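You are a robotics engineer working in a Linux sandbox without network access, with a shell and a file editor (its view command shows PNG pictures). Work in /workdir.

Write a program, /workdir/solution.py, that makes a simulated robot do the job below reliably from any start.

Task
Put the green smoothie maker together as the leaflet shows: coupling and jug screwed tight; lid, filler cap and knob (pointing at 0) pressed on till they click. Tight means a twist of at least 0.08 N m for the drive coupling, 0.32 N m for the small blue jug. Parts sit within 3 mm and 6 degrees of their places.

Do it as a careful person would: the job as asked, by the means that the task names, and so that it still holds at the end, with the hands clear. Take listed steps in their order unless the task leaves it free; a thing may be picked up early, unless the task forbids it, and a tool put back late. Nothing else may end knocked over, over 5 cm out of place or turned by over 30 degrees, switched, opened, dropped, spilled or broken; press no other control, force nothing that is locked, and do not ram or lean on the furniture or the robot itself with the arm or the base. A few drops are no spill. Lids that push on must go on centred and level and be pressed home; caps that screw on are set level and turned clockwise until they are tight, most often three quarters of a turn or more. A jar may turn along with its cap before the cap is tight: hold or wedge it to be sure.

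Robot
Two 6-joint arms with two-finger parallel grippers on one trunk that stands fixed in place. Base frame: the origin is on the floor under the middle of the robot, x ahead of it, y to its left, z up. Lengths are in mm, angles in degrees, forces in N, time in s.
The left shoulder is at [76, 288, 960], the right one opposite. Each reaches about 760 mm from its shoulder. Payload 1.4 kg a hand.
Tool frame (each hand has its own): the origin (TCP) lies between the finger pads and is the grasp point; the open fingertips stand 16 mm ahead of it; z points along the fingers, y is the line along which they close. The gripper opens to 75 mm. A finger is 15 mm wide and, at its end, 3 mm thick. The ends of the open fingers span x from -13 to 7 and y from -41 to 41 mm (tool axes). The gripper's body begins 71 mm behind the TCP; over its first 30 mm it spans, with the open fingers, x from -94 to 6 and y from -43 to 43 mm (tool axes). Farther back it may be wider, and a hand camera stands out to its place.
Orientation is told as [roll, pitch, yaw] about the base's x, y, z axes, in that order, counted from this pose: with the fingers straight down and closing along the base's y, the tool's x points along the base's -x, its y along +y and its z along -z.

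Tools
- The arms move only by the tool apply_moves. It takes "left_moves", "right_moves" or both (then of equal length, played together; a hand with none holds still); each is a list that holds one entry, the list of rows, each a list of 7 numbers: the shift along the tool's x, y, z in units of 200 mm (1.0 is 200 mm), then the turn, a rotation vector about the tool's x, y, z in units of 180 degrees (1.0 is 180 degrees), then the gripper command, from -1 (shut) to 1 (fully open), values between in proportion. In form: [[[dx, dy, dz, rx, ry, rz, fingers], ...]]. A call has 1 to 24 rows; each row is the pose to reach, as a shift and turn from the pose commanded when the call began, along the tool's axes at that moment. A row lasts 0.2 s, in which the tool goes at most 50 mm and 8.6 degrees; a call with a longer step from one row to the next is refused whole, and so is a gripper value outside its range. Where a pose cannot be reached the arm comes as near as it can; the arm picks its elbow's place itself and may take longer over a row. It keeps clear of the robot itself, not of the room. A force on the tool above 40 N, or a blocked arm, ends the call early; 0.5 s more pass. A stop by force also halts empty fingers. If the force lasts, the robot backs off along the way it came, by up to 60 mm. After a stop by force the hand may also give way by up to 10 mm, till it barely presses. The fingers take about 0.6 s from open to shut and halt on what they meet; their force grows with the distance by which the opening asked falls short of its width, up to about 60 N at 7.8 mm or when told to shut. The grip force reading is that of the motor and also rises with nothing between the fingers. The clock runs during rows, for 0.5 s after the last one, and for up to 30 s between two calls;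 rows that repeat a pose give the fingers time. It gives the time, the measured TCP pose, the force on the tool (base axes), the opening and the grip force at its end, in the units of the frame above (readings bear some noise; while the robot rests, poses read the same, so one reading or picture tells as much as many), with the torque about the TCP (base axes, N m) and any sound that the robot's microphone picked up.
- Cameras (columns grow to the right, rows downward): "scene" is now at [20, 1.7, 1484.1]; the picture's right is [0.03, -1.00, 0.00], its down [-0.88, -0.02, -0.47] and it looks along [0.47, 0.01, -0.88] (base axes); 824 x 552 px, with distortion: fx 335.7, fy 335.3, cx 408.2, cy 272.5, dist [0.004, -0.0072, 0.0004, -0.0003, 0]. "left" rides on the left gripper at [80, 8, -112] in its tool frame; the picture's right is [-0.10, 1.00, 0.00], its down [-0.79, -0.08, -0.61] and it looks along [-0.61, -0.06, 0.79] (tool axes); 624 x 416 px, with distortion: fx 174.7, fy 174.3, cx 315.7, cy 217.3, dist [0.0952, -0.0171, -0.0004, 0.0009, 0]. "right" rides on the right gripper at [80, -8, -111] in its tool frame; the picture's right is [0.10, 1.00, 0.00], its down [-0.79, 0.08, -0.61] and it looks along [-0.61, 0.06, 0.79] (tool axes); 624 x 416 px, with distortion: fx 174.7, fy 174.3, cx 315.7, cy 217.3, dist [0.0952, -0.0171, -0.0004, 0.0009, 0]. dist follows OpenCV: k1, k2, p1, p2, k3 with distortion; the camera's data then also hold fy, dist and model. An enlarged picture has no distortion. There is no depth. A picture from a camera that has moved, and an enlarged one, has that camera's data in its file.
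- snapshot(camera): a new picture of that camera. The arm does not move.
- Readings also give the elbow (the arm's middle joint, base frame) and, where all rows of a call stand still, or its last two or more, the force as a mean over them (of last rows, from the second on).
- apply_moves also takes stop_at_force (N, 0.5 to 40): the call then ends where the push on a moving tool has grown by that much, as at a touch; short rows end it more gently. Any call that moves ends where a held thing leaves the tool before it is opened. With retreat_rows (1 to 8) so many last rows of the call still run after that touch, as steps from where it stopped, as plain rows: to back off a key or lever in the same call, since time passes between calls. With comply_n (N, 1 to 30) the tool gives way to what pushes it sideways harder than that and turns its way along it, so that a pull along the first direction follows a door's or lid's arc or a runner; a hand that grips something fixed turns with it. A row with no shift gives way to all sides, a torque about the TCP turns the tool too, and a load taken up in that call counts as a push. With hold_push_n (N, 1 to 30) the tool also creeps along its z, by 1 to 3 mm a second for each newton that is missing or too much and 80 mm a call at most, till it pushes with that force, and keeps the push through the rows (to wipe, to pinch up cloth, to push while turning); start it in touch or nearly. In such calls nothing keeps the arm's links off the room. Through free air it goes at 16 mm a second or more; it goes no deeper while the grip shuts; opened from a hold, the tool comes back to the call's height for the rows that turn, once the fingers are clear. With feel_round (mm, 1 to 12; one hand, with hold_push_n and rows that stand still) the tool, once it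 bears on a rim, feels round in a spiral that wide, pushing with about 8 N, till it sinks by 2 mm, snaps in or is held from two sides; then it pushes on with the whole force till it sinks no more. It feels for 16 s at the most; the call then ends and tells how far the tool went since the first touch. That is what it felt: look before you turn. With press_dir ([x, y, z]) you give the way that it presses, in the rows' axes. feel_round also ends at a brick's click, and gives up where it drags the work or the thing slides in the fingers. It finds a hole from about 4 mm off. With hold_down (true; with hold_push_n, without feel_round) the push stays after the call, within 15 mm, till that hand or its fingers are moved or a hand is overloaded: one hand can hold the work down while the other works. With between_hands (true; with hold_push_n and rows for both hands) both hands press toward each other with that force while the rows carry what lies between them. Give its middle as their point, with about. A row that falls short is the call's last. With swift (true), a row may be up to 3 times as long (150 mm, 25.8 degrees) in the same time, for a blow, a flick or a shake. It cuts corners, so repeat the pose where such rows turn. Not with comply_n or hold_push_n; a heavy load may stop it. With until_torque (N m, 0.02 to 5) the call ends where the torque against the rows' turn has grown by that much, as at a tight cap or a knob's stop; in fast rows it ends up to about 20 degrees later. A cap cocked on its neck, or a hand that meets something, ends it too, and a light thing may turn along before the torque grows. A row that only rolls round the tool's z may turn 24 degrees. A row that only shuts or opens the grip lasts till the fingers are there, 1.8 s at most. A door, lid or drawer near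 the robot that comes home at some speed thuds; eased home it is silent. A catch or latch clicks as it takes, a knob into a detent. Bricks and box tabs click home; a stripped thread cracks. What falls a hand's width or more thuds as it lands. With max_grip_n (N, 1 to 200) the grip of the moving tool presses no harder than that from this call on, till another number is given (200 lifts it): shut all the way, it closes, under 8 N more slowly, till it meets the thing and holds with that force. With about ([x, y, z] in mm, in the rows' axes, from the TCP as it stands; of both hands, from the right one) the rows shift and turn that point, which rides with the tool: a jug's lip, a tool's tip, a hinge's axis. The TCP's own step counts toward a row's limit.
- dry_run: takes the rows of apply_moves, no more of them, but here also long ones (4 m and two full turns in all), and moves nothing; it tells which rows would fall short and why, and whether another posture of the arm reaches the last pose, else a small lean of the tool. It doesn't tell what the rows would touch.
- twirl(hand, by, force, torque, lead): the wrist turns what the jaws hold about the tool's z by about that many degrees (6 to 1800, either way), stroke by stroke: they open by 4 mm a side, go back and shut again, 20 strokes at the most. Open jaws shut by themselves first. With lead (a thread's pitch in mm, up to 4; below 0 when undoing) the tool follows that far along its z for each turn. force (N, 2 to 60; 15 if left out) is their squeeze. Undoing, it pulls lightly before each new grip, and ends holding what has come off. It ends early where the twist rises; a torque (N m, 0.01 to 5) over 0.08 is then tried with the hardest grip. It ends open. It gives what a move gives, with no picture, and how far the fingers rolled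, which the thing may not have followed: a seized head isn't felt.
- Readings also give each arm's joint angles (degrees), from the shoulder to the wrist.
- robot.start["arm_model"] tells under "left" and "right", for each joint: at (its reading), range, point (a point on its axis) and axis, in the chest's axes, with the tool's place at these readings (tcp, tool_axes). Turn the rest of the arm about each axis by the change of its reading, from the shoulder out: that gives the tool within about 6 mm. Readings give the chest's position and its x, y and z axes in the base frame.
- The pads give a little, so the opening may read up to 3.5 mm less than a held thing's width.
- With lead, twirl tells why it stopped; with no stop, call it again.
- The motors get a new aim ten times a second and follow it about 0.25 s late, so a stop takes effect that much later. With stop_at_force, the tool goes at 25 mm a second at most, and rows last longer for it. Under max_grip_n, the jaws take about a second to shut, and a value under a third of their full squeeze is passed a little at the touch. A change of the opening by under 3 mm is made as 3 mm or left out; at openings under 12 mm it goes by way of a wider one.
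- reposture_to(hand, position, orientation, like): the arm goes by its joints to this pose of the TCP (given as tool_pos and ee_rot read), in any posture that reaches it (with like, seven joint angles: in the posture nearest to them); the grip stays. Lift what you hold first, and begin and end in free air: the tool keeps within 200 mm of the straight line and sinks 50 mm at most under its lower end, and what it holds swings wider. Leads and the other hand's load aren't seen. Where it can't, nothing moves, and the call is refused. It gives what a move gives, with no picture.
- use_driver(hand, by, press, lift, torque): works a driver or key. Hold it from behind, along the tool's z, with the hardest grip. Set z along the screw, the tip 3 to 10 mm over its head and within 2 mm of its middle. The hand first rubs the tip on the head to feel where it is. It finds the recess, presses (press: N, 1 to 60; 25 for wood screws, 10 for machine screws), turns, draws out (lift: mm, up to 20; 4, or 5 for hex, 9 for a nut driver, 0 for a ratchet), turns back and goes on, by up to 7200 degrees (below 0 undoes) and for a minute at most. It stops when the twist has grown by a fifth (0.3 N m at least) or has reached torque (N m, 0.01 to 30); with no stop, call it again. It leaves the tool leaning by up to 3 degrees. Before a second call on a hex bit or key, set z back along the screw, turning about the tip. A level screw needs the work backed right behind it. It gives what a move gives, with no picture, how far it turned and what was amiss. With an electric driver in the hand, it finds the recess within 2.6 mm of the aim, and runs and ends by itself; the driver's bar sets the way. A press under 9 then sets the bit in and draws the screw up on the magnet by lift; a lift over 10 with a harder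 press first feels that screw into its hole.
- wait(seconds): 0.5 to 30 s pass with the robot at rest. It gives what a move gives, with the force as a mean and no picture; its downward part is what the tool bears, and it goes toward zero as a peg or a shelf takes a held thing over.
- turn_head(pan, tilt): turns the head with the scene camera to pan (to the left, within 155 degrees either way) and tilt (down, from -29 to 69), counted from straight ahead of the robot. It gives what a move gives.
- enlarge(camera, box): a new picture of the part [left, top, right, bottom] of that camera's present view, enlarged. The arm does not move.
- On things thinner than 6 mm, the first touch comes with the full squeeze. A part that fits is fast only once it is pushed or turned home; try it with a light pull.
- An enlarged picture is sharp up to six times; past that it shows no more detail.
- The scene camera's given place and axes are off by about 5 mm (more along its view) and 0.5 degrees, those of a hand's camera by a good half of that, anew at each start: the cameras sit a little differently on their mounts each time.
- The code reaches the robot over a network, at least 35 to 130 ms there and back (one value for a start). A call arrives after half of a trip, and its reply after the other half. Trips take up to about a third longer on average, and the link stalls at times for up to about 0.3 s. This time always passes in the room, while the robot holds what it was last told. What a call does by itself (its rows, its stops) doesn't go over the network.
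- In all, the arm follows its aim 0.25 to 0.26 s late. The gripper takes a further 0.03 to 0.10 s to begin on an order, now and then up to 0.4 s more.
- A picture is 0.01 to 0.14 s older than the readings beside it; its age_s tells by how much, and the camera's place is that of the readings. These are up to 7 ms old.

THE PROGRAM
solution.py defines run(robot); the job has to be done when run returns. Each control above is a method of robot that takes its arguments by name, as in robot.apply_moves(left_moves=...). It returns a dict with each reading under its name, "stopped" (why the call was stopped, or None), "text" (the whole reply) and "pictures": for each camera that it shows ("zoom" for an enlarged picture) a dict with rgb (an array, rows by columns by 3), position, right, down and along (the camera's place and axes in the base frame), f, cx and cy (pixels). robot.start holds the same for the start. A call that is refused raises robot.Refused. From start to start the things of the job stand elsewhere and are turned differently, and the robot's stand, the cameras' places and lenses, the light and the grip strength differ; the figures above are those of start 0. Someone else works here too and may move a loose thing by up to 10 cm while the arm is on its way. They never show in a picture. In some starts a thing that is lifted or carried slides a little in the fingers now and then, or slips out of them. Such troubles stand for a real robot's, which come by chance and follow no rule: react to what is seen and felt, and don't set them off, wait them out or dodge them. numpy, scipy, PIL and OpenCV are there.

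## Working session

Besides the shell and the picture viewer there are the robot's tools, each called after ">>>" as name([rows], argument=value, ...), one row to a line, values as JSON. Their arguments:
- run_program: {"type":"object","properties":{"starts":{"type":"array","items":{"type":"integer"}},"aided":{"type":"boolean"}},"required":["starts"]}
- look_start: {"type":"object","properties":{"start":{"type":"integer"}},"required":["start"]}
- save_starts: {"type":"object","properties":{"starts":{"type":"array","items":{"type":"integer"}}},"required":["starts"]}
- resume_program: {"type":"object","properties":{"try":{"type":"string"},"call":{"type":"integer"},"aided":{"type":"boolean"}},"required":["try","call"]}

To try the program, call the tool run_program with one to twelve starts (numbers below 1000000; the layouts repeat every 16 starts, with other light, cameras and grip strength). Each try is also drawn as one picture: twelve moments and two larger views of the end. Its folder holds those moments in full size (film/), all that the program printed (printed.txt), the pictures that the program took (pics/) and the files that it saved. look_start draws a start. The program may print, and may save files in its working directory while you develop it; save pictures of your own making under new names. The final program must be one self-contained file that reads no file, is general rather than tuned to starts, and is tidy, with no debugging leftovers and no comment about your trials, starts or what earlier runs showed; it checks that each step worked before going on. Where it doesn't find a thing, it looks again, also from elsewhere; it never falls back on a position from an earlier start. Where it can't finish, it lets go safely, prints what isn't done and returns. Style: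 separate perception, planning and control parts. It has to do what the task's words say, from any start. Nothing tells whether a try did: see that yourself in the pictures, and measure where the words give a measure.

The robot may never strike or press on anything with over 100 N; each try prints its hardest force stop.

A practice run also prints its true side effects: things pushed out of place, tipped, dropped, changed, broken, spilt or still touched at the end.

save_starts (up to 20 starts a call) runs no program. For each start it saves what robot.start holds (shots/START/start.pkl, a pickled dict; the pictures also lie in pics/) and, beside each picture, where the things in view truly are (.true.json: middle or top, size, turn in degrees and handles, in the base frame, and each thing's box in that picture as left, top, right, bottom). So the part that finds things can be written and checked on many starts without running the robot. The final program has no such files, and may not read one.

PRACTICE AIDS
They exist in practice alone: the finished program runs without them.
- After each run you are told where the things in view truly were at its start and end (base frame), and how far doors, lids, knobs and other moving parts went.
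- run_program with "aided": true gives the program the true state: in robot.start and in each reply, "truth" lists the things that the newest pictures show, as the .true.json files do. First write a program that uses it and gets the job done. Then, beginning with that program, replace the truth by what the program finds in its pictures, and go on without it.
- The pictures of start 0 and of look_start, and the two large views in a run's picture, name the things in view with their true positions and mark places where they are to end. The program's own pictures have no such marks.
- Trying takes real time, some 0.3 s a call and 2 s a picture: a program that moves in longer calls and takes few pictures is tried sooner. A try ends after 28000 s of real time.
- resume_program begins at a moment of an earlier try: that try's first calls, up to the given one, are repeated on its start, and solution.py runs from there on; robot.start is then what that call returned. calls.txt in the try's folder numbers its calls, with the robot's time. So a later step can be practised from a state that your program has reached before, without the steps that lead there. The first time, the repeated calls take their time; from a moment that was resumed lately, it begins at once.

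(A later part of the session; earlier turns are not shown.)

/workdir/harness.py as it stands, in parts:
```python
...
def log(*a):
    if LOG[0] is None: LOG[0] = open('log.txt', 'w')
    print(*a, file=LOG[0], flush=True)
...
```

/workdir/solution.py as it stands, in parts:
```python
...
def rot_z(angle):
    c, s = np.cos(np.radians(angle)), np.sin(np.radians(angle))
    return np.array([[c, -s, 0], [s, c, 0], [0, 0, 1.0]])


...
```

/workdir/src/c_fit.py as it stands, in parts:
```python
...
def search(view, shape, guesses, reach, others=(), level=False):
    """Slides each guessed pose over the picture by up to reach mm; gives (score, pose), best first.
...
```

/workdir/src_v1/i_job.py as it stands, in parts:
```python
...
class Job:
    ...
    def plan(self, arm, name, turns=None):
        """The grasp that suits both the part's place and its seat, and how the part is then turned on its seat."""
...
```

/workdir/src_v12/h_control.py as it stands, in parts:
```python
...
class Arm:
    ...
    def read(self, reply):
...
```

```bash
cd /workdir; awk '/DONE lid/,0' runs/059_start288/log.txt | cut -c1-260 | tail -32; for s in 287 270; do echo == $s; awk '/TROUBLE knob/{exit} {print}' runs/059_start$s/log.txt | grep "^gauge knob\|^plan" | cut -c1-170; done
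```

```text
  #697 t798.6 apply  r rows 1 p[ 447.9   -3.3 1054.3] F[0.4 0.1 0.6] T[-0.03, 0.02, 0.02] w42.1/60 
  #698 t799.4 apply  r rows 1 p[ 447.7   -3.2 1053.8] F[0.3 0.2 0.4] T[-0.01, 0.06, 0.01] w42.1/60 
  #699 t800.1 apply  r rows 1 p[ 447.6   -2.1 1050.1] F[ 1.7  0.1 -0.2] T[0.0, 0.0, 0.02] w42.1/60 
held cap [ 458.     1.2 1023.4] yaw 44.7 tilt 1.6 q 0.90 moved [-0.3 -0.1  0.1] true cap [ 451.   -1. 1022.] yaw 4.0 tilt 1
look lid [458.7   2.3 996.2] yaw 25.2 tilt 0.1 q 0.89 moved [-0.2 -0.1 -0.9] true lid [452.   0. 996.] yaw -12.0 tilt 0
gauge cap est [-0.8 -1.   4.5] yaw -0.1 tilt 1.6 | true [-1.  -1.   3.5] 2.] yaw 4.0 tilt 1
  #702 t801.6 apply  r rows 3 p[ 448.7   -1.9 1046.9] F[-1.3 -1.2 -0.7] T[0.0, -0.04, -0.01] w42.1/60 
  #703 t802.4 apply  r rows 1 p[ 448.7   -1.8 1046.8] F[-1.1  0.5  1.8] T[0.01, 0.01, 0.0] w42.1/60 
  #704 t803.2 apply  r rows 1 p[ 449.8   -1.8 1046.5] F[-1.7 -2.1  0.6] T[0.01, -0.01, 0.03] w42.1/60 
  #705 t803.9 apply  r rows 1 p[ 449.9   -1.9 1046.5] F[-1.6 -0.6  1.2] T[-0.01, 0.03, 0.0] w42.1/60 
  #706 t805.2 apply  r rows 3 p[ 449.1   -2.  1044.7] F[ 0.7  0.6 10.7] T[-0.01, -0.09, -0.01] w42.1/60 
press 8 [ 458.9    1.8 1017.9] yaw 44.9 tilt 1.9 cap [ 453.    0. 1019.] yaw 4.0 tilt 1 base [451.7  -0.1 740. ] yaw -157.0 tilt 0
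  #707 t806.2 apply  r rows 2 p[ 448.8   -3.2 1042.9] F[-0.7  0.8 13.7] T[-0.04, -0.11, 0.01] w42.1/60 
press 12 [ 458.     1.  1016.1] yaw 44.9 tilt 2.3 cap [ 453.    0. 1019.] yaw 4.0 tilt 1 base [451.7  -0.1 740. ] yaw -157.0 tilt 0
  #708 t807.1 apply  r rows 2 p[ 447.7   -4.1 1041.2] F[-1.4 -0.7 15.2] T[-0.01, -0.15, -0.03] w42.1/59 
press 16 [ 457.2   -0.4 1014.4] yaw 44.9 tilt 2.3 cap [ 453.    0. 1019.] yaw 4.0 tilt 1 base [451.7  -0.1 740. ] yaw -157.0 tilt 0
  #709 t808.1 apply  r rows 2 p[ 446.5   -4.7 1038.1] F[-0.4  1.  21.7] T[-0.13, -0.21, -0.02] w42.1/60 
press 20 [ 456.4   -1.8 1011.3] yaw 44.7 tilt 2.6 cap [ 453.    0. 1019.] yaw 4.0 tilt 1 base [451.7  -0.1 740. ] yaw -157.0 tilt 0
  #710 t809.1 apply  r rows 2 p[ 447.    -4.8 1032. ] F[-0.3  1.9 23.9] T[-0.12, -0.25, -0.04] w42.1/60 heard: snap
press 24 [ 456.5   -2.1 1005.2] yaw 45.0 tilt 3.3 cap [ 452.    0. 1018.] yaw 4.0 tilt 1 base [451.7  -0.1 740. ] yaw -157.0 tilt 0
  #711 t811.1 apply  r rows 7 p[ 449.5   -2.1 1049.4] F[-1.  -1.5 -0.7] T[-0.01, -0.01, 0.0] w42.1/60 heard: pop
  #712 t811.8 apply  r rows 1 p[ 449.1   -2.9 1049.4] F[-0.1 -0.2 -0.8] T[-0.01, 0.03, -0.02] w42.1/59 
  #713 t812.8 apply  r rows 1 p[ 448.6   -2.6 1049.4] F[-0.5  0.4 -0.4] T[0.02, 0.01, -0.05] w62.1/0 
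  #714 t814.0 apply  r rows 3 p[ 445.4   -5.6 1079.9] F[-2.3 -1.3 -1.8] T[0.01, -0.02, -0.01] w62.1/0 
look lid [459.9   2.3 996.1] yaw 25.2 tilt 0.1 q 0.92 moved [ 1.1  0.1 -0. ] true lid [452.   0. 996.] yaw -12.0 tilt 0
look cap [ 459.5    2.  1020.3] yaw 44.9 tilt 0.9 q 0.99 moved [-0.4 -0.4  1.7] true cap [ 452.    0. 1020.] yaw 4.0 tilt 0
examine cap [-0.5 -0.2  1.7] yaw 19.7 tilt 0.9 cap [ 452.    0. 1020.] yaw 4.0 tilt 0 base [451.7  -0.1 740. ] yaw -157.0 tilt 0
DONE cap
  #717 t819.8 apply  r rows 24 p[ 277.  -465.2 1074.6] F[ 1.3 -1.1  0.9] T[0.03, 0.03, -0.01] w62.1/0 
  #718 t821.7 apply  r rows 7 p[ 227.5 -433.3 1000. ] F[ 1.  -1.5  0. ] T[-0.03, -0.02, 0.02] w62.1/0 
  #719 t822.5 repos {'hand': 'right', 'position': [227.5, -433.3, 1000.0], 'orientation': [0.3, -1.4, -1.7], 'like': [-33.2, -5.5, 0.0, 105.1, 79.4, 89.0, -31.5]} r rows 0 p[ 227.4 -433.3  999.9] F[ 0.4 -1.1 -0.1] T[0.01, 0.0, 0.0] w62.1/0 
  #720 t823.3 repos {'hand': 'left', 'position': [226.6, 439.9, 1000.7], 'orientation': [1.6, -3.9, -2.4], 'like': [-33.9, -8.0, 0.0, 106.8, 77.1, 89.0, -36.3]} l rows 0 p[224.8 438.8 999.1] F[-2.1 -0.2 -1.5] T[0.0, 0.0, 0.0] w40.0/0 
== 287
plan knob -inf (np.int64(-180), np.int64(-45), 0) 142.7236463122331
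plan stop knob [229.2 185.4 744. ] 2.23205343709286 (np.int64(-65), np.int64(-10), 0) 65
plan stop knob [284. 222. 744.] 2.8508089053343255 (np.int64(0), np.int64(-10), 0) -50
plan stop knob [464. 114. 744.] 2.8410707783519813 (np.int64(10), np.int64(-10), 0) 10
plan stop knob [225. 174. 744.] 2.260842844871 (np.int64(-55), np.int64(-10), 0) 75
plan stop knob [284. 222. 744.] 2.9305039507193262 (np.int64(-5), np.int64(-10), 0) -45
plan stop knob [464. 114. 744.] 2.920245937861277 (np.int64(5), np.int64(-10), 0) 15
plan knob 1.5440050912099132 (np.int64(-70), np.int64(25), 0) 1.6742560392974895
gauge knob est [ 0.1  1.1 17.6] yaw 0.1 tilt 0.4 | true [-0.9  0.1 18.5] ] yaw 123.0 tilt 1
gauge knob est [ 1.3 -0.1  6.3] yaw -0.1 tilt 0.6 | true [ 0.1 -0.9  7.5] ] yaw 123.0 tilt 1
gauge knob est [-1.   1.5  7.3] yaw 0.8 tilt 1.0 | true [-1.9  0.1  8.5] ] yaw 123.0 tilt 1
gauge knob est [-0.8  0.7  7.6] yaw 0.2 tilt 1.2 | true [-1.9 -0.9  8.5] ] yaw 122.0 tilt 2
gauge knob est [ 0.1 -0.9  7.3] yaw -0.2 tilt 1.1 | true [-0.9 -1.9  8.5] ] yaw 122.0 tilt 1
gauge knob est [1.5 0.6 6. ] yaw 1.3 tilt 1.0 | true [ 0.1 -0.9  7.5] ] yaw 123.0 tilt 1
gauge knob est [-2.4  0.9  8. ] yaw -0.4 tilt 2.1 | true [-2.9 -0.9  7.5] ] yaw 121.0 tilt 2
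gauge knob est [ 1.  -0.5  7. ] yaw -1.0 tilt 1.0 | true [ 0.1 -1.9  7.5] ] yaw 121.0 tilt 2
gauge knob est [1.1 0.1 6.4] yaw 0.3 tilt 0.5 | true [ 0.1 -0.9  7.5] ] yaw 123.0 tilt 1
gauge knob est [-3.3  1.9  7.7] yaw 1.2 tilt 2.0 | true [-3.9  1.1  7.5] ] yaw 123.0 tilt 2
gauge knob est [ 1.5 -0.2  6.6] yaw -0.9 tilt 0.8 | true [ 0.1 -0.9  7.5] ] yaw 121.0 tilt 1
gauge knob est [-0.1  0.8  7.1] yaw 0.7 tilt 1.2 | true [-1.9 -0.9  8.5] ] yaw 123.0 tilt 1
gauge knob est [-0.4 -0.8  7.1] yaw 0.3 tilt 1.4 | true [-1.9 -1.9  8.5] ] yaw 123.0 tilt 1
gauge knob est [1.1 0.9 6.8] yaw -0.3 tilt 0.7 | true [0.1 0.1 7.5] ] yaw 122.0 tilt 1
== 270
plan knob 0.9809588292018017 (np.int64(-65), np.int64(35), 0) -0.7012508497691954
plan knob 0.47458314896309883 (np.int64(-60), np.int64(35), 0) -0.35750763076487146
gauge knob est [ 0.1  0.2 17.3] yaw -0.0 tilt 0.4 | true [-1.5 -1.  17.5] .] yaw 93.0 tilt 1
gauge knob est [ 0.5 -0.6  7.8] yaw -0.2 tilt 0.7 | true [-0.5 -2.   8.5] .] yaw 93.0 tilt 1
gauge knob est [ 0.8 -0.9  7.9] yaw 1.0 tilt 0.3 | true [-0.5 -2.   8.5] .] yaw 94.0 tilt 1
gauge knob est [ 0.1 -0.4  7.9] yaw -0.7 tilt 1.3 | true [-1.5 -1.   7.5] .] yaw 92.0 tilt 2
gauge knob est [ 0.1 -0.4  8. ] yaw -0.4 tilt 1.4 | true [-1.5 -2.   7.5] .] yaw 92.0 tilt 2
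gauge knob est [0.8 0.4 7.4] yaw 0.7 tilt 1.1 | true [-0.5 -1.   7.5] .] yaw 94.0 tilt 2
gauge knob est [-0.4 -1.2  7.9] yaw -0.4 tilt 1.8 | true [-1.5 -2.   7.5] .] yaw 92.0 tilt 3
gauge knob est [ 0.8 -0.5  7.8] yaw -0.4 tilt 1.9 | true [-0.5 -2.   7.5] .] yaw 92.0 tilt 2
gauge knob est [0.6 1.  7.4] yaw 0.9 tilt 1.7 | true [-0.5  0.   7.5] .] yaw 93.0 tilt 2
gauge knob est [ 0.3 -1.7  7.9] yaw -0.3 tilt 1.6 | true [-0.5 -3.   7.5] .] yaw 93.0 tilt 2
gauge knob est [ 1.9 -0.3  7.6] yaw -0.7 tilt 2.1 | true [ 0.5 -2.   7.5] .] yaw 92.0 tilt 3
gauge knob est [-1.  0.  8.] yaw 0.8 tilt 2.2 | true [-2.5 -1.   7.5] .] yaw 94.0 tilt 3
gauge knob est [ 0.  -0.4  8. ] yaw 0.4 tilt 2.4 | true [-1.5 -2.   7.5] .] yaw 93.0 tilt 3
gauge knob est [1.1 1.3 6.3] yaw -0.8 tilt 3.4 | true [0.5 0.  5.5] .] yaw 92.0 tilt 4
```

```bash
cd /workdir && grep -n "TROUBLE\|^plan\|DONE knob\|find base\|find knob" runs/059_start280/log.txt | head -40 | cut -c1-200
```

```text
6:find base [491.  36.] [574.6  50.1 738.2] yaw -173.4 tilt 0.4 q 0.98 true base [577.2  47.3 740. ] yaw -173.0 tilt 0
24:find knob [485. 315.] [487.2 321.2 743.8] yaw -106.7 tilt 0.1 q 0.96 true knob [489. 318. 744.] yaw -107.0 tilt 0
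80:plan knob -inf (np.int64(-180), np.int64(-45), 0) -19.790549781759466
82:find base [509.3  -2.5] [502.7   0.5 738.4] yaw -176.7 tilt 0.5 q 0.98 true base [505.4  -2.5 740. ] yaw -176.0 tilt 0
97:find knob [487.2 321.2] [487.2 321.1 743.8] yaw -106.8 tilt 0.0 q 0.95 true knob [489. 318. 744.] yaw -107.0 tilt 0
99:TROUBLE knob the knob and its seat are not both within reach
103:find base [502.7   0.5] [502.7   0.4 738.4] yaw -176.7 tilt 0.5 q 0.98 true base [505.4  -2.5 740. ] yaw -176.0 tilt 0
111:find knob [487.2 321.1] [487.2 321.1 743.8] yaw -106.9 tilt 0.0 q 0.95 true knob [489. 318. 744.] yaw -107.0 tilt 0
113:plan knob -inf (np.int64(-180), np.int64(-45), 0) -20.17470483689715
115:find base [502.7   0.4] [502.7   0.4 738.4] yaw -176.7 tilt 0.5 q 0.97 true base [505.4  -2.5 740. ] yaw -176.0 tilt 0
130:find knob [487.2 321.1] [487.2 321.1 743.8] yaw -106.9 tilt 0.1 q 0.95 true knob [489. 318. 744.] yaw -107.0 tilt 0
132:TROUBLE knob the knob and its seat are not both within reach
136:find base [502.7   0.4] [502.7   0.4 738.4] yaw -176.7 tilt 0.5 q 0.98 true base [505.4  -2.5 740. ] yaw -176.0 tilt 0
151:find knob [487.2 321.1] [487.2 321.1 743.9] yaw -106.8 tilt 0.0 q 0.94 true knob [489. 318. 744.] yaw -107.0 tilt 0
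155:find knob [485. 309.] [488.9 318.8 744.2] yaw -107.0 tilt 0.1 q 0.88 true knob [489. 318. 744.] yaw -107.0 tilt 0
156:plan knob 1.0180236877183526 (np.int64(45), np.int64(-10), 0) -0.3515893289385872
271:DONE knob
272:plan coupling 1.4917825155308324 (np.int64(-10), np.int64(20), 0) 166.57137268617913
648:plan foot 1.613537900731198 (np.int64(-5), np.int64(20), 1) 1.0300556148471571
653:TROUBLE foot the foot is not where it was
658:find base [507.7  -6. ] [502.6   0.8 738.5] yaw -176.5 tilt 0.5 q 0.89 true base [505.4  -2.5 740. ] yaw -176.0 tilt 0
668:plan foot 1.6137432161056178 (np.int64(-5), np.int64(20), 1) 2.153592202284301
712:plan ring 1.3565067035369955 (np.int64(-5), np.int64(25), -1) 61.16020709586388
770:plan jug 0.9287340559539803 (np.int64(-65), np.int64(40), -1) -0.4081943227920988
990:plan lid 0.5299321903460381 (np.int64(15), np.int64(45), 0) -74.42502475751036
1035:plan cap 0.5299141101605171 (np.int64(-5), np.int64(45), 0) 15.25010629553509
```

```bash
cd /workdir && grep -h -o "heard: .*" runs/0[3-5]*_start*/log.txt | cut -c1-40 | sort | uniq -c | sort -rn | head -20; grep -l "heard:.*pop" runs/*_start*/log.txt; cat > t94.py <<'EOF'
import glob,re,numpy as np
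from collections import defaultdict
R=defaultdict(list)
for d in sorted(glob.glob('runs/05*_start*')+glob.glob('runs/044_start*')):
    try: L=open(d+'/log.txt').read().split('\n')
    except: continue
    for i,l in enumerate(L):
        if 'heard' in l and ('snap' in l or 'click' in l) and L[i+1].startswith('press'):
            name=re.search(r'tilt \S+ (\w+) ',L[i+1])[1]
            j=i
            while not L[j].startswith('press 8'): j-=1
            k=j-2
            while not L[k].startswith('  #'): k-=1
            g=lambda s:[np.array(x.split(),float) for x in re.search(r'p\[(.*?)\] F\[(.*?)\]',s).groups()]
            p0,f0=g(L[k]); p1,f1=g(l); p2,f2=g(L[i+2]); p3,f3=g(L[i+3])
            R[name].append((int(L[i+1].split()[1]),f1[2],p1[2]-p0[2],p2[2]-p0[2],f2[2],p3[2]-p0[2],f3[2]))
for n,v in R.items():
    a=np.array(v); print(n,len(a),'cols: load, F, dz at click, dz back, F back, dz relax, F relax'); print(np.round(np.percentile(a,[0,10,50,90,100],axis=0),1))
EOF
python3 t94.py
```

```text
    290 heard: snap
      4 heard: snap | stopped in row 2 (right ha
      2 heard: pop
      1 heard: thud | stopped in row 11 (right h
runs/057_start246/log.txt
runs/059_start288/log.txt
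knob 61 cols: load, F, dz at click, dz back, F back, dz relax, F relax
[[ 8.000e+00  7.300e+00 -2.539e+02 -2.528e+02 -6.700e+00 -2.529e+02
  -3.000e+00]
 [ 1.200e+01  1.520e+01 -5.800e+00 -1.200e+00 -4.900e+00 -1.500e+00
  -2.200e+00]
 [ 1.600e+01  1.750e+01 -4.200e+00 -4.000e-01 -1.800e+00 -7.000e-01
  -4.000e-01]
 [ 1.600e+01  1.890e+01 -2.700e+00  3.000e-01  3.000e-01 -2.000e-01
   6.000e-01]
 [ 2.000e+01  2.150e+01 -2.200e+00  1.000e+00  1.700e+00  3.000e-01
   2.200e+00]]
lid 58 cols: load, F, dz at click, dz back, F back, dz relax, F relax
[[12.   8.5 -8.5 -2.2 -6.  -2.2 -3.9]
 [12.  12.  -7.3 -1.8 -3.4 -1.6 -2.9]
 [16.  15.8 -5.4 -1.3 -1.5 -1.1 -0.8]
 [16.  17.3 -3.9 -0.6  1.  -0.6  1.7]
 [20.  18.4 -3.3 -0.2  4.4 -0.4  4.6]]
cap 57 cols: load, F, dz at click, dz back, F back, dz relax, F relax
[[  8.    7.2 -14.5  -1.3  -5.9  -1.2  -3.5]
 [ 10.4   9.2  -6.2  -0.8  -4.   -0.8  -2.6]
 [ 12.   12.3  -4.1  -0.4  -2.2  -0.4  -1.5]
 [ 16.   16.5   2.9   7.   -0.4   7.1   0.1]
 [ 24.   23.9  12.5  15.1   4.5  16.    1. ]]
```

```bash
cd /workdir && cat > t95.py <<'EOF'
import glob,re,numpy as np
from solution import rot_z
np.set_printoptions(precision=2,suppress=True,linewidth=200)
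rows=[]
for d in sorted(glob.glob('runs/05*_start*')+glob.glob('runs/044_start*')+glob.glob('runs/03[156]_start*')):
    try: L=open(d+'/log.txt').read().split('\n')
    except: continue
    G=[];plan=None;by=None;tz=[]
    for i,l in enumerate(L):
        if l.startswith('press') : break
        l2=re.sub(r'\s+',' ',l).replace('[ ','[').replace(' ]',']')
        m=re.match(r'plan knob \S+ \(np.int64\((\S+)\), np.int64\((\S+)\)',l2)
        if m: plan=(int(m[1]),int(m[2]))
        m=re.match(r'look base \[(\S+) (\S+) (\S+)\] yaw (\S+)',l2)
        if m: by=float(m[4]); bz=float(m[3])
        m=re.match(r'held knob \[(\S+) (\S+) (\S+)\] yaw (\S+)',l2)
        if m and 'hy' not in dir(): pass
        m=re.match(r'gauge knob est \[(\S+) (\S+) (\S+?)\] yaw (\S+) .*true \[(\S+) (\S+) (\S+?)\]',l2)
        if m: G.append([float(x) for x in m.groups()])
        m=re.search(r'#\d+ .* l rows \d+ p\[(\S+) (\S+) (\S+)\]',l2)
        if m: tcp=np.array(m.groups(),float)
    if not G or plan is None: continue
    G=np.array(G); k=np.flatnonzero(G[:,6]<6)
    if not len(k): continue
    on=G[(G[:,6]>6)&(G[:,6]<20)]
    bias=(on[:,:3]-on[:,4:7]).mean(axis=0) if len(on) else np.zeros(3)
    R=rot_z(-by)
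    rows.append((d[5:],by,plan[1],len(G)-2,R@G[k[0],:3],R@bias))
for r in sorted(rows,key=lambda r:r[1]%360): print('%-13s base %6.0f lean %3d tries %2d in'%r[:4],r[4],'bias',r[5])
print(np.mean([r[4] for r in rows],axis=0),np.std([r[4] for r in rows],axis=0),np.mean([r[5] for r in rows],axis=0),np.std([r[5] for r in rows],axis=0))
EOF
python3 t95.py
```

```text
059_start281  base     29 lean  40 tries  1 in [-1.33 -0.98  2.1 ] bias [-0.45 -1.24  0.5 ]
058_start265  base     31 lean  40 tries  8 in [-0.59 -0.58  5.5 ] bias [-1.01 -0.63  0.25]
036_start201  base     31 lean  35 tries  1 in [-0.9  -0.51  3.  ] bias [0. 0. 0.]
036_start185  base     32 lean  40 tries 10 in [-1.02 -0.9   3.  ] bias [-1.34 -1.19  0.7 ]
044_start217  base     33 lean  40 tries  1 in [-0.88 -0.63  2.6 ] bias [-0.85 -0.4   0.6 ]
056_start233  base     33 lean  35 tries  1 in [-0.77 -0.45  5.7 ] bias [-1.14  0.27  0.  ]
057_start249  base     34 lean  35 tries  2 in [-1.28 -1.19  5.7 ] bias [-1.03 -1.9   0.05]
044_start211  base     36 lean  35 tries  9 in [-1.19 -0.61  5.1 ] bias [-1.11 -0.1  -0.51]
035_start163  base     41 lean  25 tries  1 in [-0.52  0.32  1.3 ] bias [-0.53  0.46  0.8 ]
036_start179  base     41 lean  25 tries 13 in [-1.63 -0.03  0.6 ] bias [-1.77 -0.5  -0.54]
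056_start243  base     41 lean  25 tries  5 in [-1.35  0.12  0.8 ] bias [-1.71 -0.07 -0.55]
059_start275  base     41 lean  25 tries  5 in [-1.21  0.14  1.2 ] bias [-1.48 -0.14 -0.36]
031_start147  base     42 lean  25 tries  5 in [-1.01  0.22  5.4 ] bias [-0.69 -0.11  0.22]
058_start259  base     42 lean  40 tries  1 in [-0.88 -0.69  4.6 ] bias [-0.68 -0.46  0.5 ]
056_start242  base     50 lean  25 tries  8 in [-1.11  0.37  2.8 ] bias [-1.24 -0.26 -0.29]
058_start274  base     50 lean  25 tries  5 in [-1.11  0.37  3.7 ] bias [-1.49 -0.17 -0.22]
036_start178  base     50 lean  25 tries  5 in [-0.96  0.36  2.9 ] bias [-1.4  -0.33  0.16]
035_start162  base     50 lean  25 tries  8 in [-0.96  0.36  4.8 ] bias [-1.39 -0.18 -0.5 ]
044_start210  base     50 lean  25 tries  1 in [-0.62  0.26  3.9 ] bias [-0.93 -0.92  0.2 ]
057_start258  base     50 lean  25 tries  5 in [-1.14 -0.05  3.8 ] bias [-1.22 -0.45 -0.26]
031_start146  base     50 lean  25 tries  2 in [-0.74  0.42  4.3 ] bias [-1.13 -0.29 -0.4 ]
058_start263  base    166 lean  25 tries  5 in [-1.26 -0.31  5.1 ] bias [-1.3   0.58  0.02]
035_start167  base    170 lean  20 tries  1 in [ 0.15 -0.28  4.3 ] bias [-0.46  0.33  0.7 ]
036_start183  base    170 lean  25 tries  1 in [-0.51  0.02  3.1 ] bias [-0.79 -1.35 -0.2 ]
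031_start148  base    170 lean  30 tries  2 in [-0.82  0.07  4.3 ] bias [-1.22 -0.26 -0.15]
031_start151  base    171 lean  25 tries  3 in [ 0.05 -0.3   2.8 ] bias [-0.02  0.13  0.3 ]
056_start236  base    173 lean  25 tries  2 in [-0.48 -0.16  4.8 ] bias [-1.04 -0.54  0.  ]
057_start247  base    174 lean  20 tries  1 in [-0.26 -0.33  5.  ] bias [-0.37 -1.15 -0.3 ]
044_start215  base    174 lean  20 tries  1 in [ 0.03 -0.3   3.3 ] bias [ 0.05  0.51 -0.3 ]
059_start268  base    175 lean  25 tries  1 in [-0.58 -0.25  2.9 ] bias [-1.09  1.01 -0.5 ]
050_start220  base    176 lean  25 tries  6 in [-0.28 -0.32  4.1 ] bias [-0.82  0.2   0.02]
044_start212  base    177 lean  30 tries  7 in [-0.2   0.09  3.2 ] bias [-0.8   1.06 -0.14]
031_start156  base    177 lean  25 tries  1 in [-0.38 -0.32  5.  ] bias [-0.96 -0.75  0.3 ]
056_start244  base    177 lean  35 tries 16 in [-0.23  0.59  5.5 ] bias [-1.04  1.03 -0.23]
058_start260  base    178 lean  30 tries  1 in [-0.6   0.08  1.3 ] bias [-0.88 -0.53  0.3 ]
035_start164  base    179 lean  35 tries  1 in [-0.71  0.49  1.7 ] bias [-0.61  0.39 -0.3 ]
059_start269  base    179 lean  25 tries  2 in [-0.2 -0.1  4.3] bias [-0.91  0.49 -0.05]
036_start205  base    180 lean  20 tries  1 in [-0.1 -0.   4.5] bias [0.3 0.9 0.1]
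056_start237  base   -180 lean  20 tries  1 in [-0.1 -0.1  5. ] bias [-0.5 -0.1  0.3]
059_start285  base   -180 lean  20 tries  1 in [ 0.1 -0.   3.8] bias [-0.8 -0.1  0.6]
035_start165  base   -179 lean  30 tries  1 in [-0.69  0.41  5.  ] bias [-1.39  0.42 -0.4 ]
031_start149  base   -179 lean  30 tries 15 in [-0.5   0.11  2.9 ] bias [-2.08 -0.03 -0.01]
044_start213  base   -179 lean  30 tries  5 in [-0.8  -0.18  2.9 ] bias [-1.24 -0.11  0.02]
053_start229  base   -179 lean  30 tries 13 in [-2.    0.24  0.6 ] bias [-1.9  -0.   -0.03]
036_start189  base   -179 lean  20 tries  1 in [-0.21 -0.3   3.9 ] bias [-0.79  0.62 -0.7 ]
050_start229  base   -179 lean  30 tries  5 in [-0.8  -0.18  4.3 ] bias [-1.13  0.   -0.25]
056_start245  base   -179 lean  25 tries  3 in [-0.9  -0.18  5.1 ] bias [-1.07 -0.18 -0.43]
058_start261  base   -179 lean  30 tries 10 in [-1.3  -0.07  3.9 ] bias [-1.44 -0.06 -0.09]
058_start266  base   -178 lean  20 tries  3 in [-0.41 -0.39  2.2 ] bias [-0.08  0.6   0.1 ]
058_start269  base   -178 lean  20 tries  1 in [-0.31 -0.29  4.3 ] bias [-0.73 -0.98 -0.3 ]
056_start238  base   -178 lean  35 tries 10 in [-1.14 -1.26  4.  ] bias [-1.01 -1.2   0.33]
035_start173  base   -178 lean  25 tries  5 in [-1.52 -0.45  4.  ] bias [-1.42 -0.03 -0.54]
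044_start216  base   -178 lean -10 tries  1 in [-0.22 -0.59  3.2 ] bias [ 0.36 -1.11  0.8 ]
035_start174  base   -178 lean  35 tries  5 in [-0.63 -0.88  5.1 ] bias [-0.86 -1.19 -0.12]
059_start270  base   -178 lean  35 tries 24 in [-1.15 -1.26  6.3 ] bias [-1.39 -1.26  0.16]
056_start234  base   -177 lean  20 tries  1 in [-0.7   0.04  4.9 ] bias [-0.48  0.33 -0.8 ]
056_start232  base   -177 lean -10 tries  1 in [ 0.07 -0.5   5.1 ] bias [-0.65 -0.86  0.7 ]
036_start184  base   -177 lean  25 tries  1 in [-0.6   0.04  4.4 ] bias [-1.08  0.36  0.  ]
031_start145  base   -176 lean  25 tries  2 in [-0.11 -0.09  5.3 ] bias [-0.79 -0.6   0.2 ]
059_start280  base   -176 lean -10 tries  4 in [-0.24 -0.69  3.1 ] bias [0.06 0.6  1.8 ]
059_start273  base   -176 lean  25 tries  1 in [-0.61 -0.06  3.7 ] bias [-1.22  1.19  0.  ]
044_start209  base   -175 lean  25 tries  1 in [-0.02 -0.3   1.3 ] bias [-0.86 -0.03 -0.65]
031_start154  base   -175 lean  20 tries  1 in [-0.03 -0.4   0.9 ] bias [-0.67 -0.2  -0.  ]
044_start218  base   -175 lean  20 tries  2 in [-0.93 -0.32  2.4 ] bias [-0.27  0.37 -0.5 ]
058_start264  base   -174 lean -10 tries  1 in [-0.17 -0.69  2.9 ] bias [-0.92 -0.21  0.8 ]
036_start187  base   -171 lean  20 tries  1 in [-0.55 -0.32  0.6 ] bias [-1.32  0.61 -0.7 ]
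035_start168  base   -171 lean -10 tries  1 in [-0.05 -0.3   6.8 ] bias [-0.27 -0.46  3.  ]
056_start241  base   -171 lean  25 tries  1 in [-0.54 -0.21  2.7 ] bias [-0.89  0.15 -0.5 ]
044_start219  base   -170 lean  20 tries  5 in [-0.68 -0.39  3.7 ] bias [-0.23  0.34 -0.28]
035_start171  base   -170 lean  20 tries  1 in [-0.17 -0.38  2.5 ] bias [-0.3  -1.17  0.  ]
056_start235  base   -170 lean  25 tries  5 in [-0.54 -0.21  5.2 ] bias [-0.41  0.46 -0.28]
059_start267  base   -170 lean  25 tries  1 in [-1.51  0.08  2.5 ] bias [-1.52 -0.53 -0.5 ]
031_start150  base   -168 lean  25 tries  1 in [-0.24 -0.15  2.4 ] bias [-0.66  0.75 -0.1 ]
044_start214  base   -167 lean  25 tries  1 in [-0.68  0.16  5.1 ] bias [-0.74  0.79 -0.2 ]
057_start246  base   -165 lean  25 tries  1 in [-0.41  0.01  4.  ] bias [ 0.34  0.11 -0.3 ]
031_start159  base   -149 lean  25 tries 10 in [-0.99 -0.1   4.3 ] bias [-0.63  0.17 -0.41]
050_start223  base   -149 lean  25 tries  5 in [-1.1  -0.27  3.8 ] bias [-1.02 -0.79 -0.26]
053_start223  base   -149 lean  25 tries  3 in [-0.77 -0.12  4.  ] bias [-1.26 -0.79 -0.53]
053_start239  base   -149 lean  25 tries 10 in [-1.8  -0.08  4.9 ] bias [-1.79  0.08 -0.31]
036_start191  base   -149 lean  25 tries  1 in [-0.74 -0.25  1.5 ] bias [-0.83 -0.78  0.4 ]
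059_start271  base   -149 lean  25 tries  5 in [-1.  -0.1  4. ] bias [-1.47 -0.53 -0.66]
059_start287  base   -149 lean  25 tries 15 in [-0.69 -0.17  3.9 ] bias [-1.52 -0.47 -0.84]
035_start175  base   -148 lean  25 tries 10 in [-1.92  0.12  0.1 ] bias [-1.96 -0.43 -0.89]
058_start272  base   -148 lean  25 tries  1 in [-0.35 -0.37  1.6 ] bias [-0.39  0.13  0.4 ]
053_start256  base   -146 lean  25 tries  8 in [-1.03 -0.27  4.1 ] bias [-1.64 -0.64  0.22]
031_start144  base   -146 lean  20 tries  1 in [-0.36 -0.36  2.7 ] bias [-0.64 -0.41 -0.3 ]
035_start160  base   -146 lean  25 tries 19 in [-0.69 -0.13  2.3 ] bias [-1.38 -0.45  0.06]
036_start176  base   -146 lean  25 tries  1 in [-0.97 -0.18  1.3 ] bias [-1.06 -0.49 -0.7 ]
044_start208  base   -146 lean  25 tries  1 in [-0.92 -0.1   3.8 ] bias [-1.7 -0.9 -0.5]
053_start240  base   -146 lean  25 tries  8 in [-0.97 -0.18  4.3 ] bias [-1.66 -0.99  0.12]
059_start288  base   -146 lean  30 tries  1 in [-0.14 -0.03  2.7 ] bias [-1.09 -0.35  0.2 ]
050_start225  base   -137 lean  25 tries  1 in [-0.27 -0.29  4.7 ] bias [-0.11  0.92  0.4 ]
[-0.69 -0.19  3.57] [0.47 0.36 1.45] [-0.92 -0.17 -0.03] [0.53 0.64 0.55]
```

```bash
cd /workdir && sed -n '6,30p;70,100p;150,158p' runs/059_start280/log.txt | grep -v "^  #" | cut -c1-200; cat t87.py | head -40; sed -n 148,152p src/g_plan.py
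```

```text
find base [491.  36.] [574.6  50.1 738.2] yaw -173.4 tilt 0.4 q 0.98 true base [577.2  47.3 740. ] yaw -173.0 tilt 0
find jug [ 653. -327.] [ 613.8 -291.2  740.1] yaw -96.6 tilt 0.2 q 0.86 true jug [ 615.  -292.7  744. ] yaw -98.0 tilt 0
find lid [ 536. -165.] [ 538.  -165.4  742.5] yaw 0.0 tilt 0.6 q 0.92 true lid [ 542. -168.  744.] yaw -98.0 tilt 0
find cap [ 488. -321.] [ 490.7 -323.7  741.8] yaw 4.5 tilt 0.3 q 0.99 true cap [ 494. -326.  744.] yaw -98.0 tilt 0
find ring [578. 234.] [576.  232.8 751.8] yaw -0.0 tilt 0.3 q 0.94 true ring [578. 230. 752.] yaw -90.0 tilt 0
lanes ring [(0, 15)]
find foot [ 161. -456.] [ 109.6 -437.8  744.4] yaw 2.5 tilt 0.3 q 0.00 true foot [578. 350. 744.] yaw -70.0 tilt 0
find foot [167. 462.] [116.9 450.5 744. ] yaw -13.5 tilt 0.2 q 0.00 true foot [578. 350. 744.] yaw -70.0 tilt 0
find foot [332. 567.] [375.2 541.9 744. ] yaw -12.5 tilt 0.1 q 0.00 true foot [578. 350. 744.] yaw -70.0 tilt 0
find foot [569. 345.] [577.3 353.4 742.9] yaw -70.3 tilt 0.5 q 0.93 true foot [578. 350. 744.] yaw -70.0 tilt 0
find coupling [479. 231.] [480.5 232.9 744.2] yaw -0.0 tilt 0.1 q 0.79 true coupling [483. 230. 744.] yaw -90.0 tilt 0
find coupling [407. 348.] [430.8 392.1 743.9] yaw 0.0 tilt 0.0 q 0.00 true coupling [483. 230. 744.] yaw -90.0 tilt 0
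find coupling [ 461. -102.] [ 484.5 -102.   743.9] yaw -0.0 tilt 0.0 q 0.00 true coupling [483. 230. 744.] yaw -90.0 tilt 0
find coupling [407. 210.] [429.6 212.2 743.9] yaw 0.0 tilt 0.0 q 0.00 true coupling [483. 230. 744.] yaw -90.0 tilt 0
find coupling [ 158. -483.] [ 156.  -485.4  743.9] yaw 0.0 tilt 0.0 q 0.00 true coupling [483. 230. 744.] yaw -90.0 tilt 0
find coupling [ 167. -435.] [ 166.5 -408.   743.8] yaw -0.0 tilt 0.0 q 0.00 true coupling [483. 230. 744.] yaw -90.0 tilt 0
find coupling [407. 414.] [433.1 426.4 743.9] yaw -0.0 tilt 0.1 q 0.00 true coupling [483. 230. 744.] yaw -90.0 tilt 0
find coupling [407. 162.] [429.3 161.3 744. ] yaw 0.0 tilt 0.0 q 0.00 true coupling [483. 230. 744.] yaw -90.0 tilt 0
find knob [485. 315.] [487.2 321.2 743.8] yaw -106.7 tilt 0.1 q 0.96 true knob [489. 318. 744.] yaw -107.0 tilt 0
lanes knob [(np.float64(-25.500000000000004), np.float64(43.5))]
look base [581.4  34.4 747.3] yaw -173.9 tilt 2.6 q 0.96 moved [  6.7 -15.7   7.3] true base [577.2  47.3 740. ] yaw -173.0 tilt 0
cal [ 0.   0.4  0.2  1.5  1.   0.6 -0.   0.1  0.   1.1] [579.6  43.3 740. ] yaw -173.7 tilt 0.0 [0.4]
look base [577.6  41.5 739.3] yaw -173.9 tilt 0.4 q 0.97 moved [-2.  -1.8 -0.7] true base [577.2  47.3 740. ] yaw -173.0 tilt 0
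look base [509.8  -2.6 740.4] yaw -176.8 tilt 0.1 q 0.95 moved [0.7 1.1 0.4] true base [505.4  -2.5 740. ] yaw -176.0 tilt 0
cal [ 0.  -0.1  0.5 -4.5 -1.8 -0.6 -0.1 -0.1 -0.   1.1] [509.2  -2.7 740. ] yaw -177.0 tilt 0.0 [1.1 1.3 0.8]
look base [510.6  -3.3 740.3] yaw -177.2 tilt 0.4 q 0.97 moved [ 1.4 -0.6  0.3] true base [505.4  -2.5 740. ] yaw -176.0 tilt 0
cal [ 0.   0.1  0.4 -4.6 -1.6 -0.6  0.   0.  -0.   1.1] [509.   -2.5 740. ] yaw -177.0 tilt 0.0 [1.  1.6 1.  1. ]
look base [509.9  -1.2 741.1] yaw -177.3 tilt 0.4 q 0.96 moved [1.  1.3 1.1] true base [505.4  -2.5 740. ] yaw -176.0 tilt 0
cal [ 0.   0.1  0.7 -4.8 -1.6 -0.7  0.  -0.  -0.   1.1] [509.3  -2.5 740. ] yaw -176.9 tilt 0.0 [0.4 1.8 1.1 1.2 1.9]
plan knob -inf (np.int64(-180), np.int64(-45), 0) -19.790549781759466
find base [509.3  -2.5] [502.7   0.5 738.4] yaw -176.7 tilt 0.5 q 0.98 true base [505.4  -2.5 740. ] yaw -176.0 tilt 0
find jug [ 613.8 -291.2] [ 613.9 -291.2  740.1] yaw -96.7 tilt 0.2 q 0.86 true jug [ 615.  -292.7  744. ] yaw -98.0 tilt 0
find lid [ 538.  -165.4] [ 538.  -165.4  742.6] yaw 0.0 tilt 0.6 q 0.92 true lid [ 542. -168.  744.] yaw -98.0 tilt 0
find cap [ 490.7 -323.7] [ 490.6 -323.7  741.8] yaw -4.3 tilt 0.3 q 0.99 true cap [ 494. -326.  744.] yaw -98.0 tilt 0
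find ring [576.  232.8] [575.9 232.8 751.8] yaw -0.0 tilt 0.3 q 0.94 true ring [578. 230. 752.] yaw -90.0 tilt 0
lanes ring [(0, 15)]
find foot [577.3 353.4] [577.2 353.4 743. ] yaw -70.3 tilt 0.5 q 0.91 true foot [578. 350. 744.] yaw -70.0 tilt 0
find coupling [480.5 232.9] [480.5 232.9 744.2] yaw -0.0 tilt 0.1 q 0.81 true coupling [483. 230. 744.] yaw -90.0 tilt 0
find coupling [479. 231.] [480.5 232.9 744.2] yaw -0.0 tilt 0.1 q 0.79 true coupling [483. 230. 744.] yaw -90.0 tilt 0
find coupling [ 161. -486.] [ 161.7 -484.9  744.1] yaw -0.0 tilt 0.1 q 0.22 true coupling [483. 230. 744.] yaw -90.0 tilt 0
find coupling [ 323. -570.] [ 335.6 -583.3  743.9] yaw 0.0 tilt 0.0 q 0.00 true coupling [483. 230. 744.] yaw -90.0 tilt 0
find coupling [407. 345.] [430.8 387.4 744. ] yaw -0.0 tilt 0.0 q 0.00 true coupling [483. 230. 744.] yaw -90.0 tilt 0
find coupling [407. 204.] [429.6 211.1 743.9] yaw -0.0 tilt 0.0 q 0.00 true coupling [483. 230. 744.] yaw -90.0 tilt 0
find coupling [ 167. -435.] [ 165.7 -454.2  744.1] yaw -0.0 tilt 0.1 q 0.17 true coupling [483. 230. 744.] yaw -90.0 tilt 0
find coupling [407. 162.] [429.2 161.4 744. ] yaw -0.0 tilt 0.0 q 0.00 true coupling [483. 230. 744.] yaw -90.0 tilt 0
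find knob [487.2 321.2] [487.2 321.1 743.8] yaw -106.8 tilt 0.0 q 0.95 true knob [489. 318. 744.] yaw -107.0 tilt 0
lanes knob [(np.float64(-25.500000000000004), np.float64(43.5))]
TROUBLE knob the knob and its seat are not both within reach
find coupling [407. 162.] [429.3 161.4 744. ] yaw 0.0 tilt 0.0 q 0.00 true coupling [483. 230. 744.] yaw -90.0 tilt 0
find knob [487.2 321.1] [487.2 321.1 743.9] yaw -106.8 tilt 0.0 q 0.94 true knob [489. 318. 744.] yaw -107.0 tilt 0
lanes knob [(np.float64(-25.500000000000004), np.float64(43.5))]
find knob [485. 309.] [488.9 318.8 744.2] yaw -107.0 tilt 0.1 q 0.88 true knob [489. 318. 744.] yaw -107.0 tilt 0
plan knob 1.0180236877183526 (np.int64(45), np.int64(-10), 0) -0.3515893289385872
look knob [486.  316.  743.3] yaw -107.3 tilt 1.1 q 0.88 moved [-2.9 -2.8 -0.7] true knob [489. 318. 744.] yaw -107.0 tilt 0
from t59 import *
import solution, time
np.set_printoptions(precision=1,suppress=True,linewidth=200)
solution.log=lambda *a:None
def state(d):
    L=open(d+'/log.txt').read().split('\n'); end=L.index('DONE ring')
    S=Scene(); T={}; side=None; vals={}
    for l in L[:end]:
        m=re.match(r'\s+#\d+ t\S+ apply.* ([lr]) rows',l)
        if m: side=m[1]
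        if l.startswith('cal'): vals[side]=np.array(re.findall(r'\[(.*?)\]',l)[0].split(),float)
        m=re.search(r'true (\w+) \[(.*?)\] yaw (\S+)',l)
        if m and l.startswith(('find','look')):
            p=upright(np.array(m[2].split(),float),float(m[3]))
            if m[1] not in T or m[1] in('base','jug','lid','cap'): T[m[1]]=p
            if l.startswith('find') and p.p[2]<760: S.places.append(p.p)
    for n in ('base','jug','lid','cap'): S.discover(n,T[n],[])
    for n in ('knob','coupling','foot','ring'): S.mount(n)
    class W:
        def plain(self,p): return np.ones(p.shape[:-1],bool)
    S.worktop=W()
    P={}
    for s,sg in (('l',1),('r',-1)):
        c=Calibration(sg,Pose()); c.values=vals[s]; c.linkage=c._linkage(c.values); P[s]=Planner(c)
    return S,P
if __name__=='__main__':
  ds=sorted(glob.glob('runs/056_start*')+glob.glob('runs/053_start22[34]')+glob.glob('runs/044_start21[45]'),key=lambda d:int(d.split('start')[1])%16)
  for d in ds:
    S,P=state(d); pl=P['r']; out=[]
    for period in (0,360):
        SEATS['jug'].period=period; SEATS['jug'].pose=upright((FOOT_FLOOR+3.6)*UP,89)
        sc=[]; solution.log=lambda *a:sc.append(a)
        t=pl.transfer('jug',S)
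        if t: out.append('direct %.2f %s hand turn %.0f'%(sc[-1][2],tuple(map(int,t[0])),wrap(t[1]+S.seat('jug').yaw-S.things['jug'].yaw)))
        else:
            s=pl.stopover('jug',S); best=max(a[3] for a in sc if a[0]=='plan stop')
            out.append('STOP %.2f %s at %s turn %.0f'%(best,tuple(map(int,s[0])),s[1].p[:2],wrap(s[1].yaw-S.things['jug'].yaw)))
            old=S.things['jug']; S.things['jug']=s[1]
            for k in 'lr':
                try: t=P[k].transfer('jug',S)
        poses, outward = [grip.pose(part, yaw, lean, side, tip) for yaw in YAWS], grip.outward(part)
        reach = np.array([min(self.margin(pose) - 5, self.margin(pose.shifted(rise * outward)) - 1) for pose in poses]) - spare
        merit = np.minimum(reach / 15, 1)
        near = np.flatnonzero(reach > 0)
        if len(near):
```

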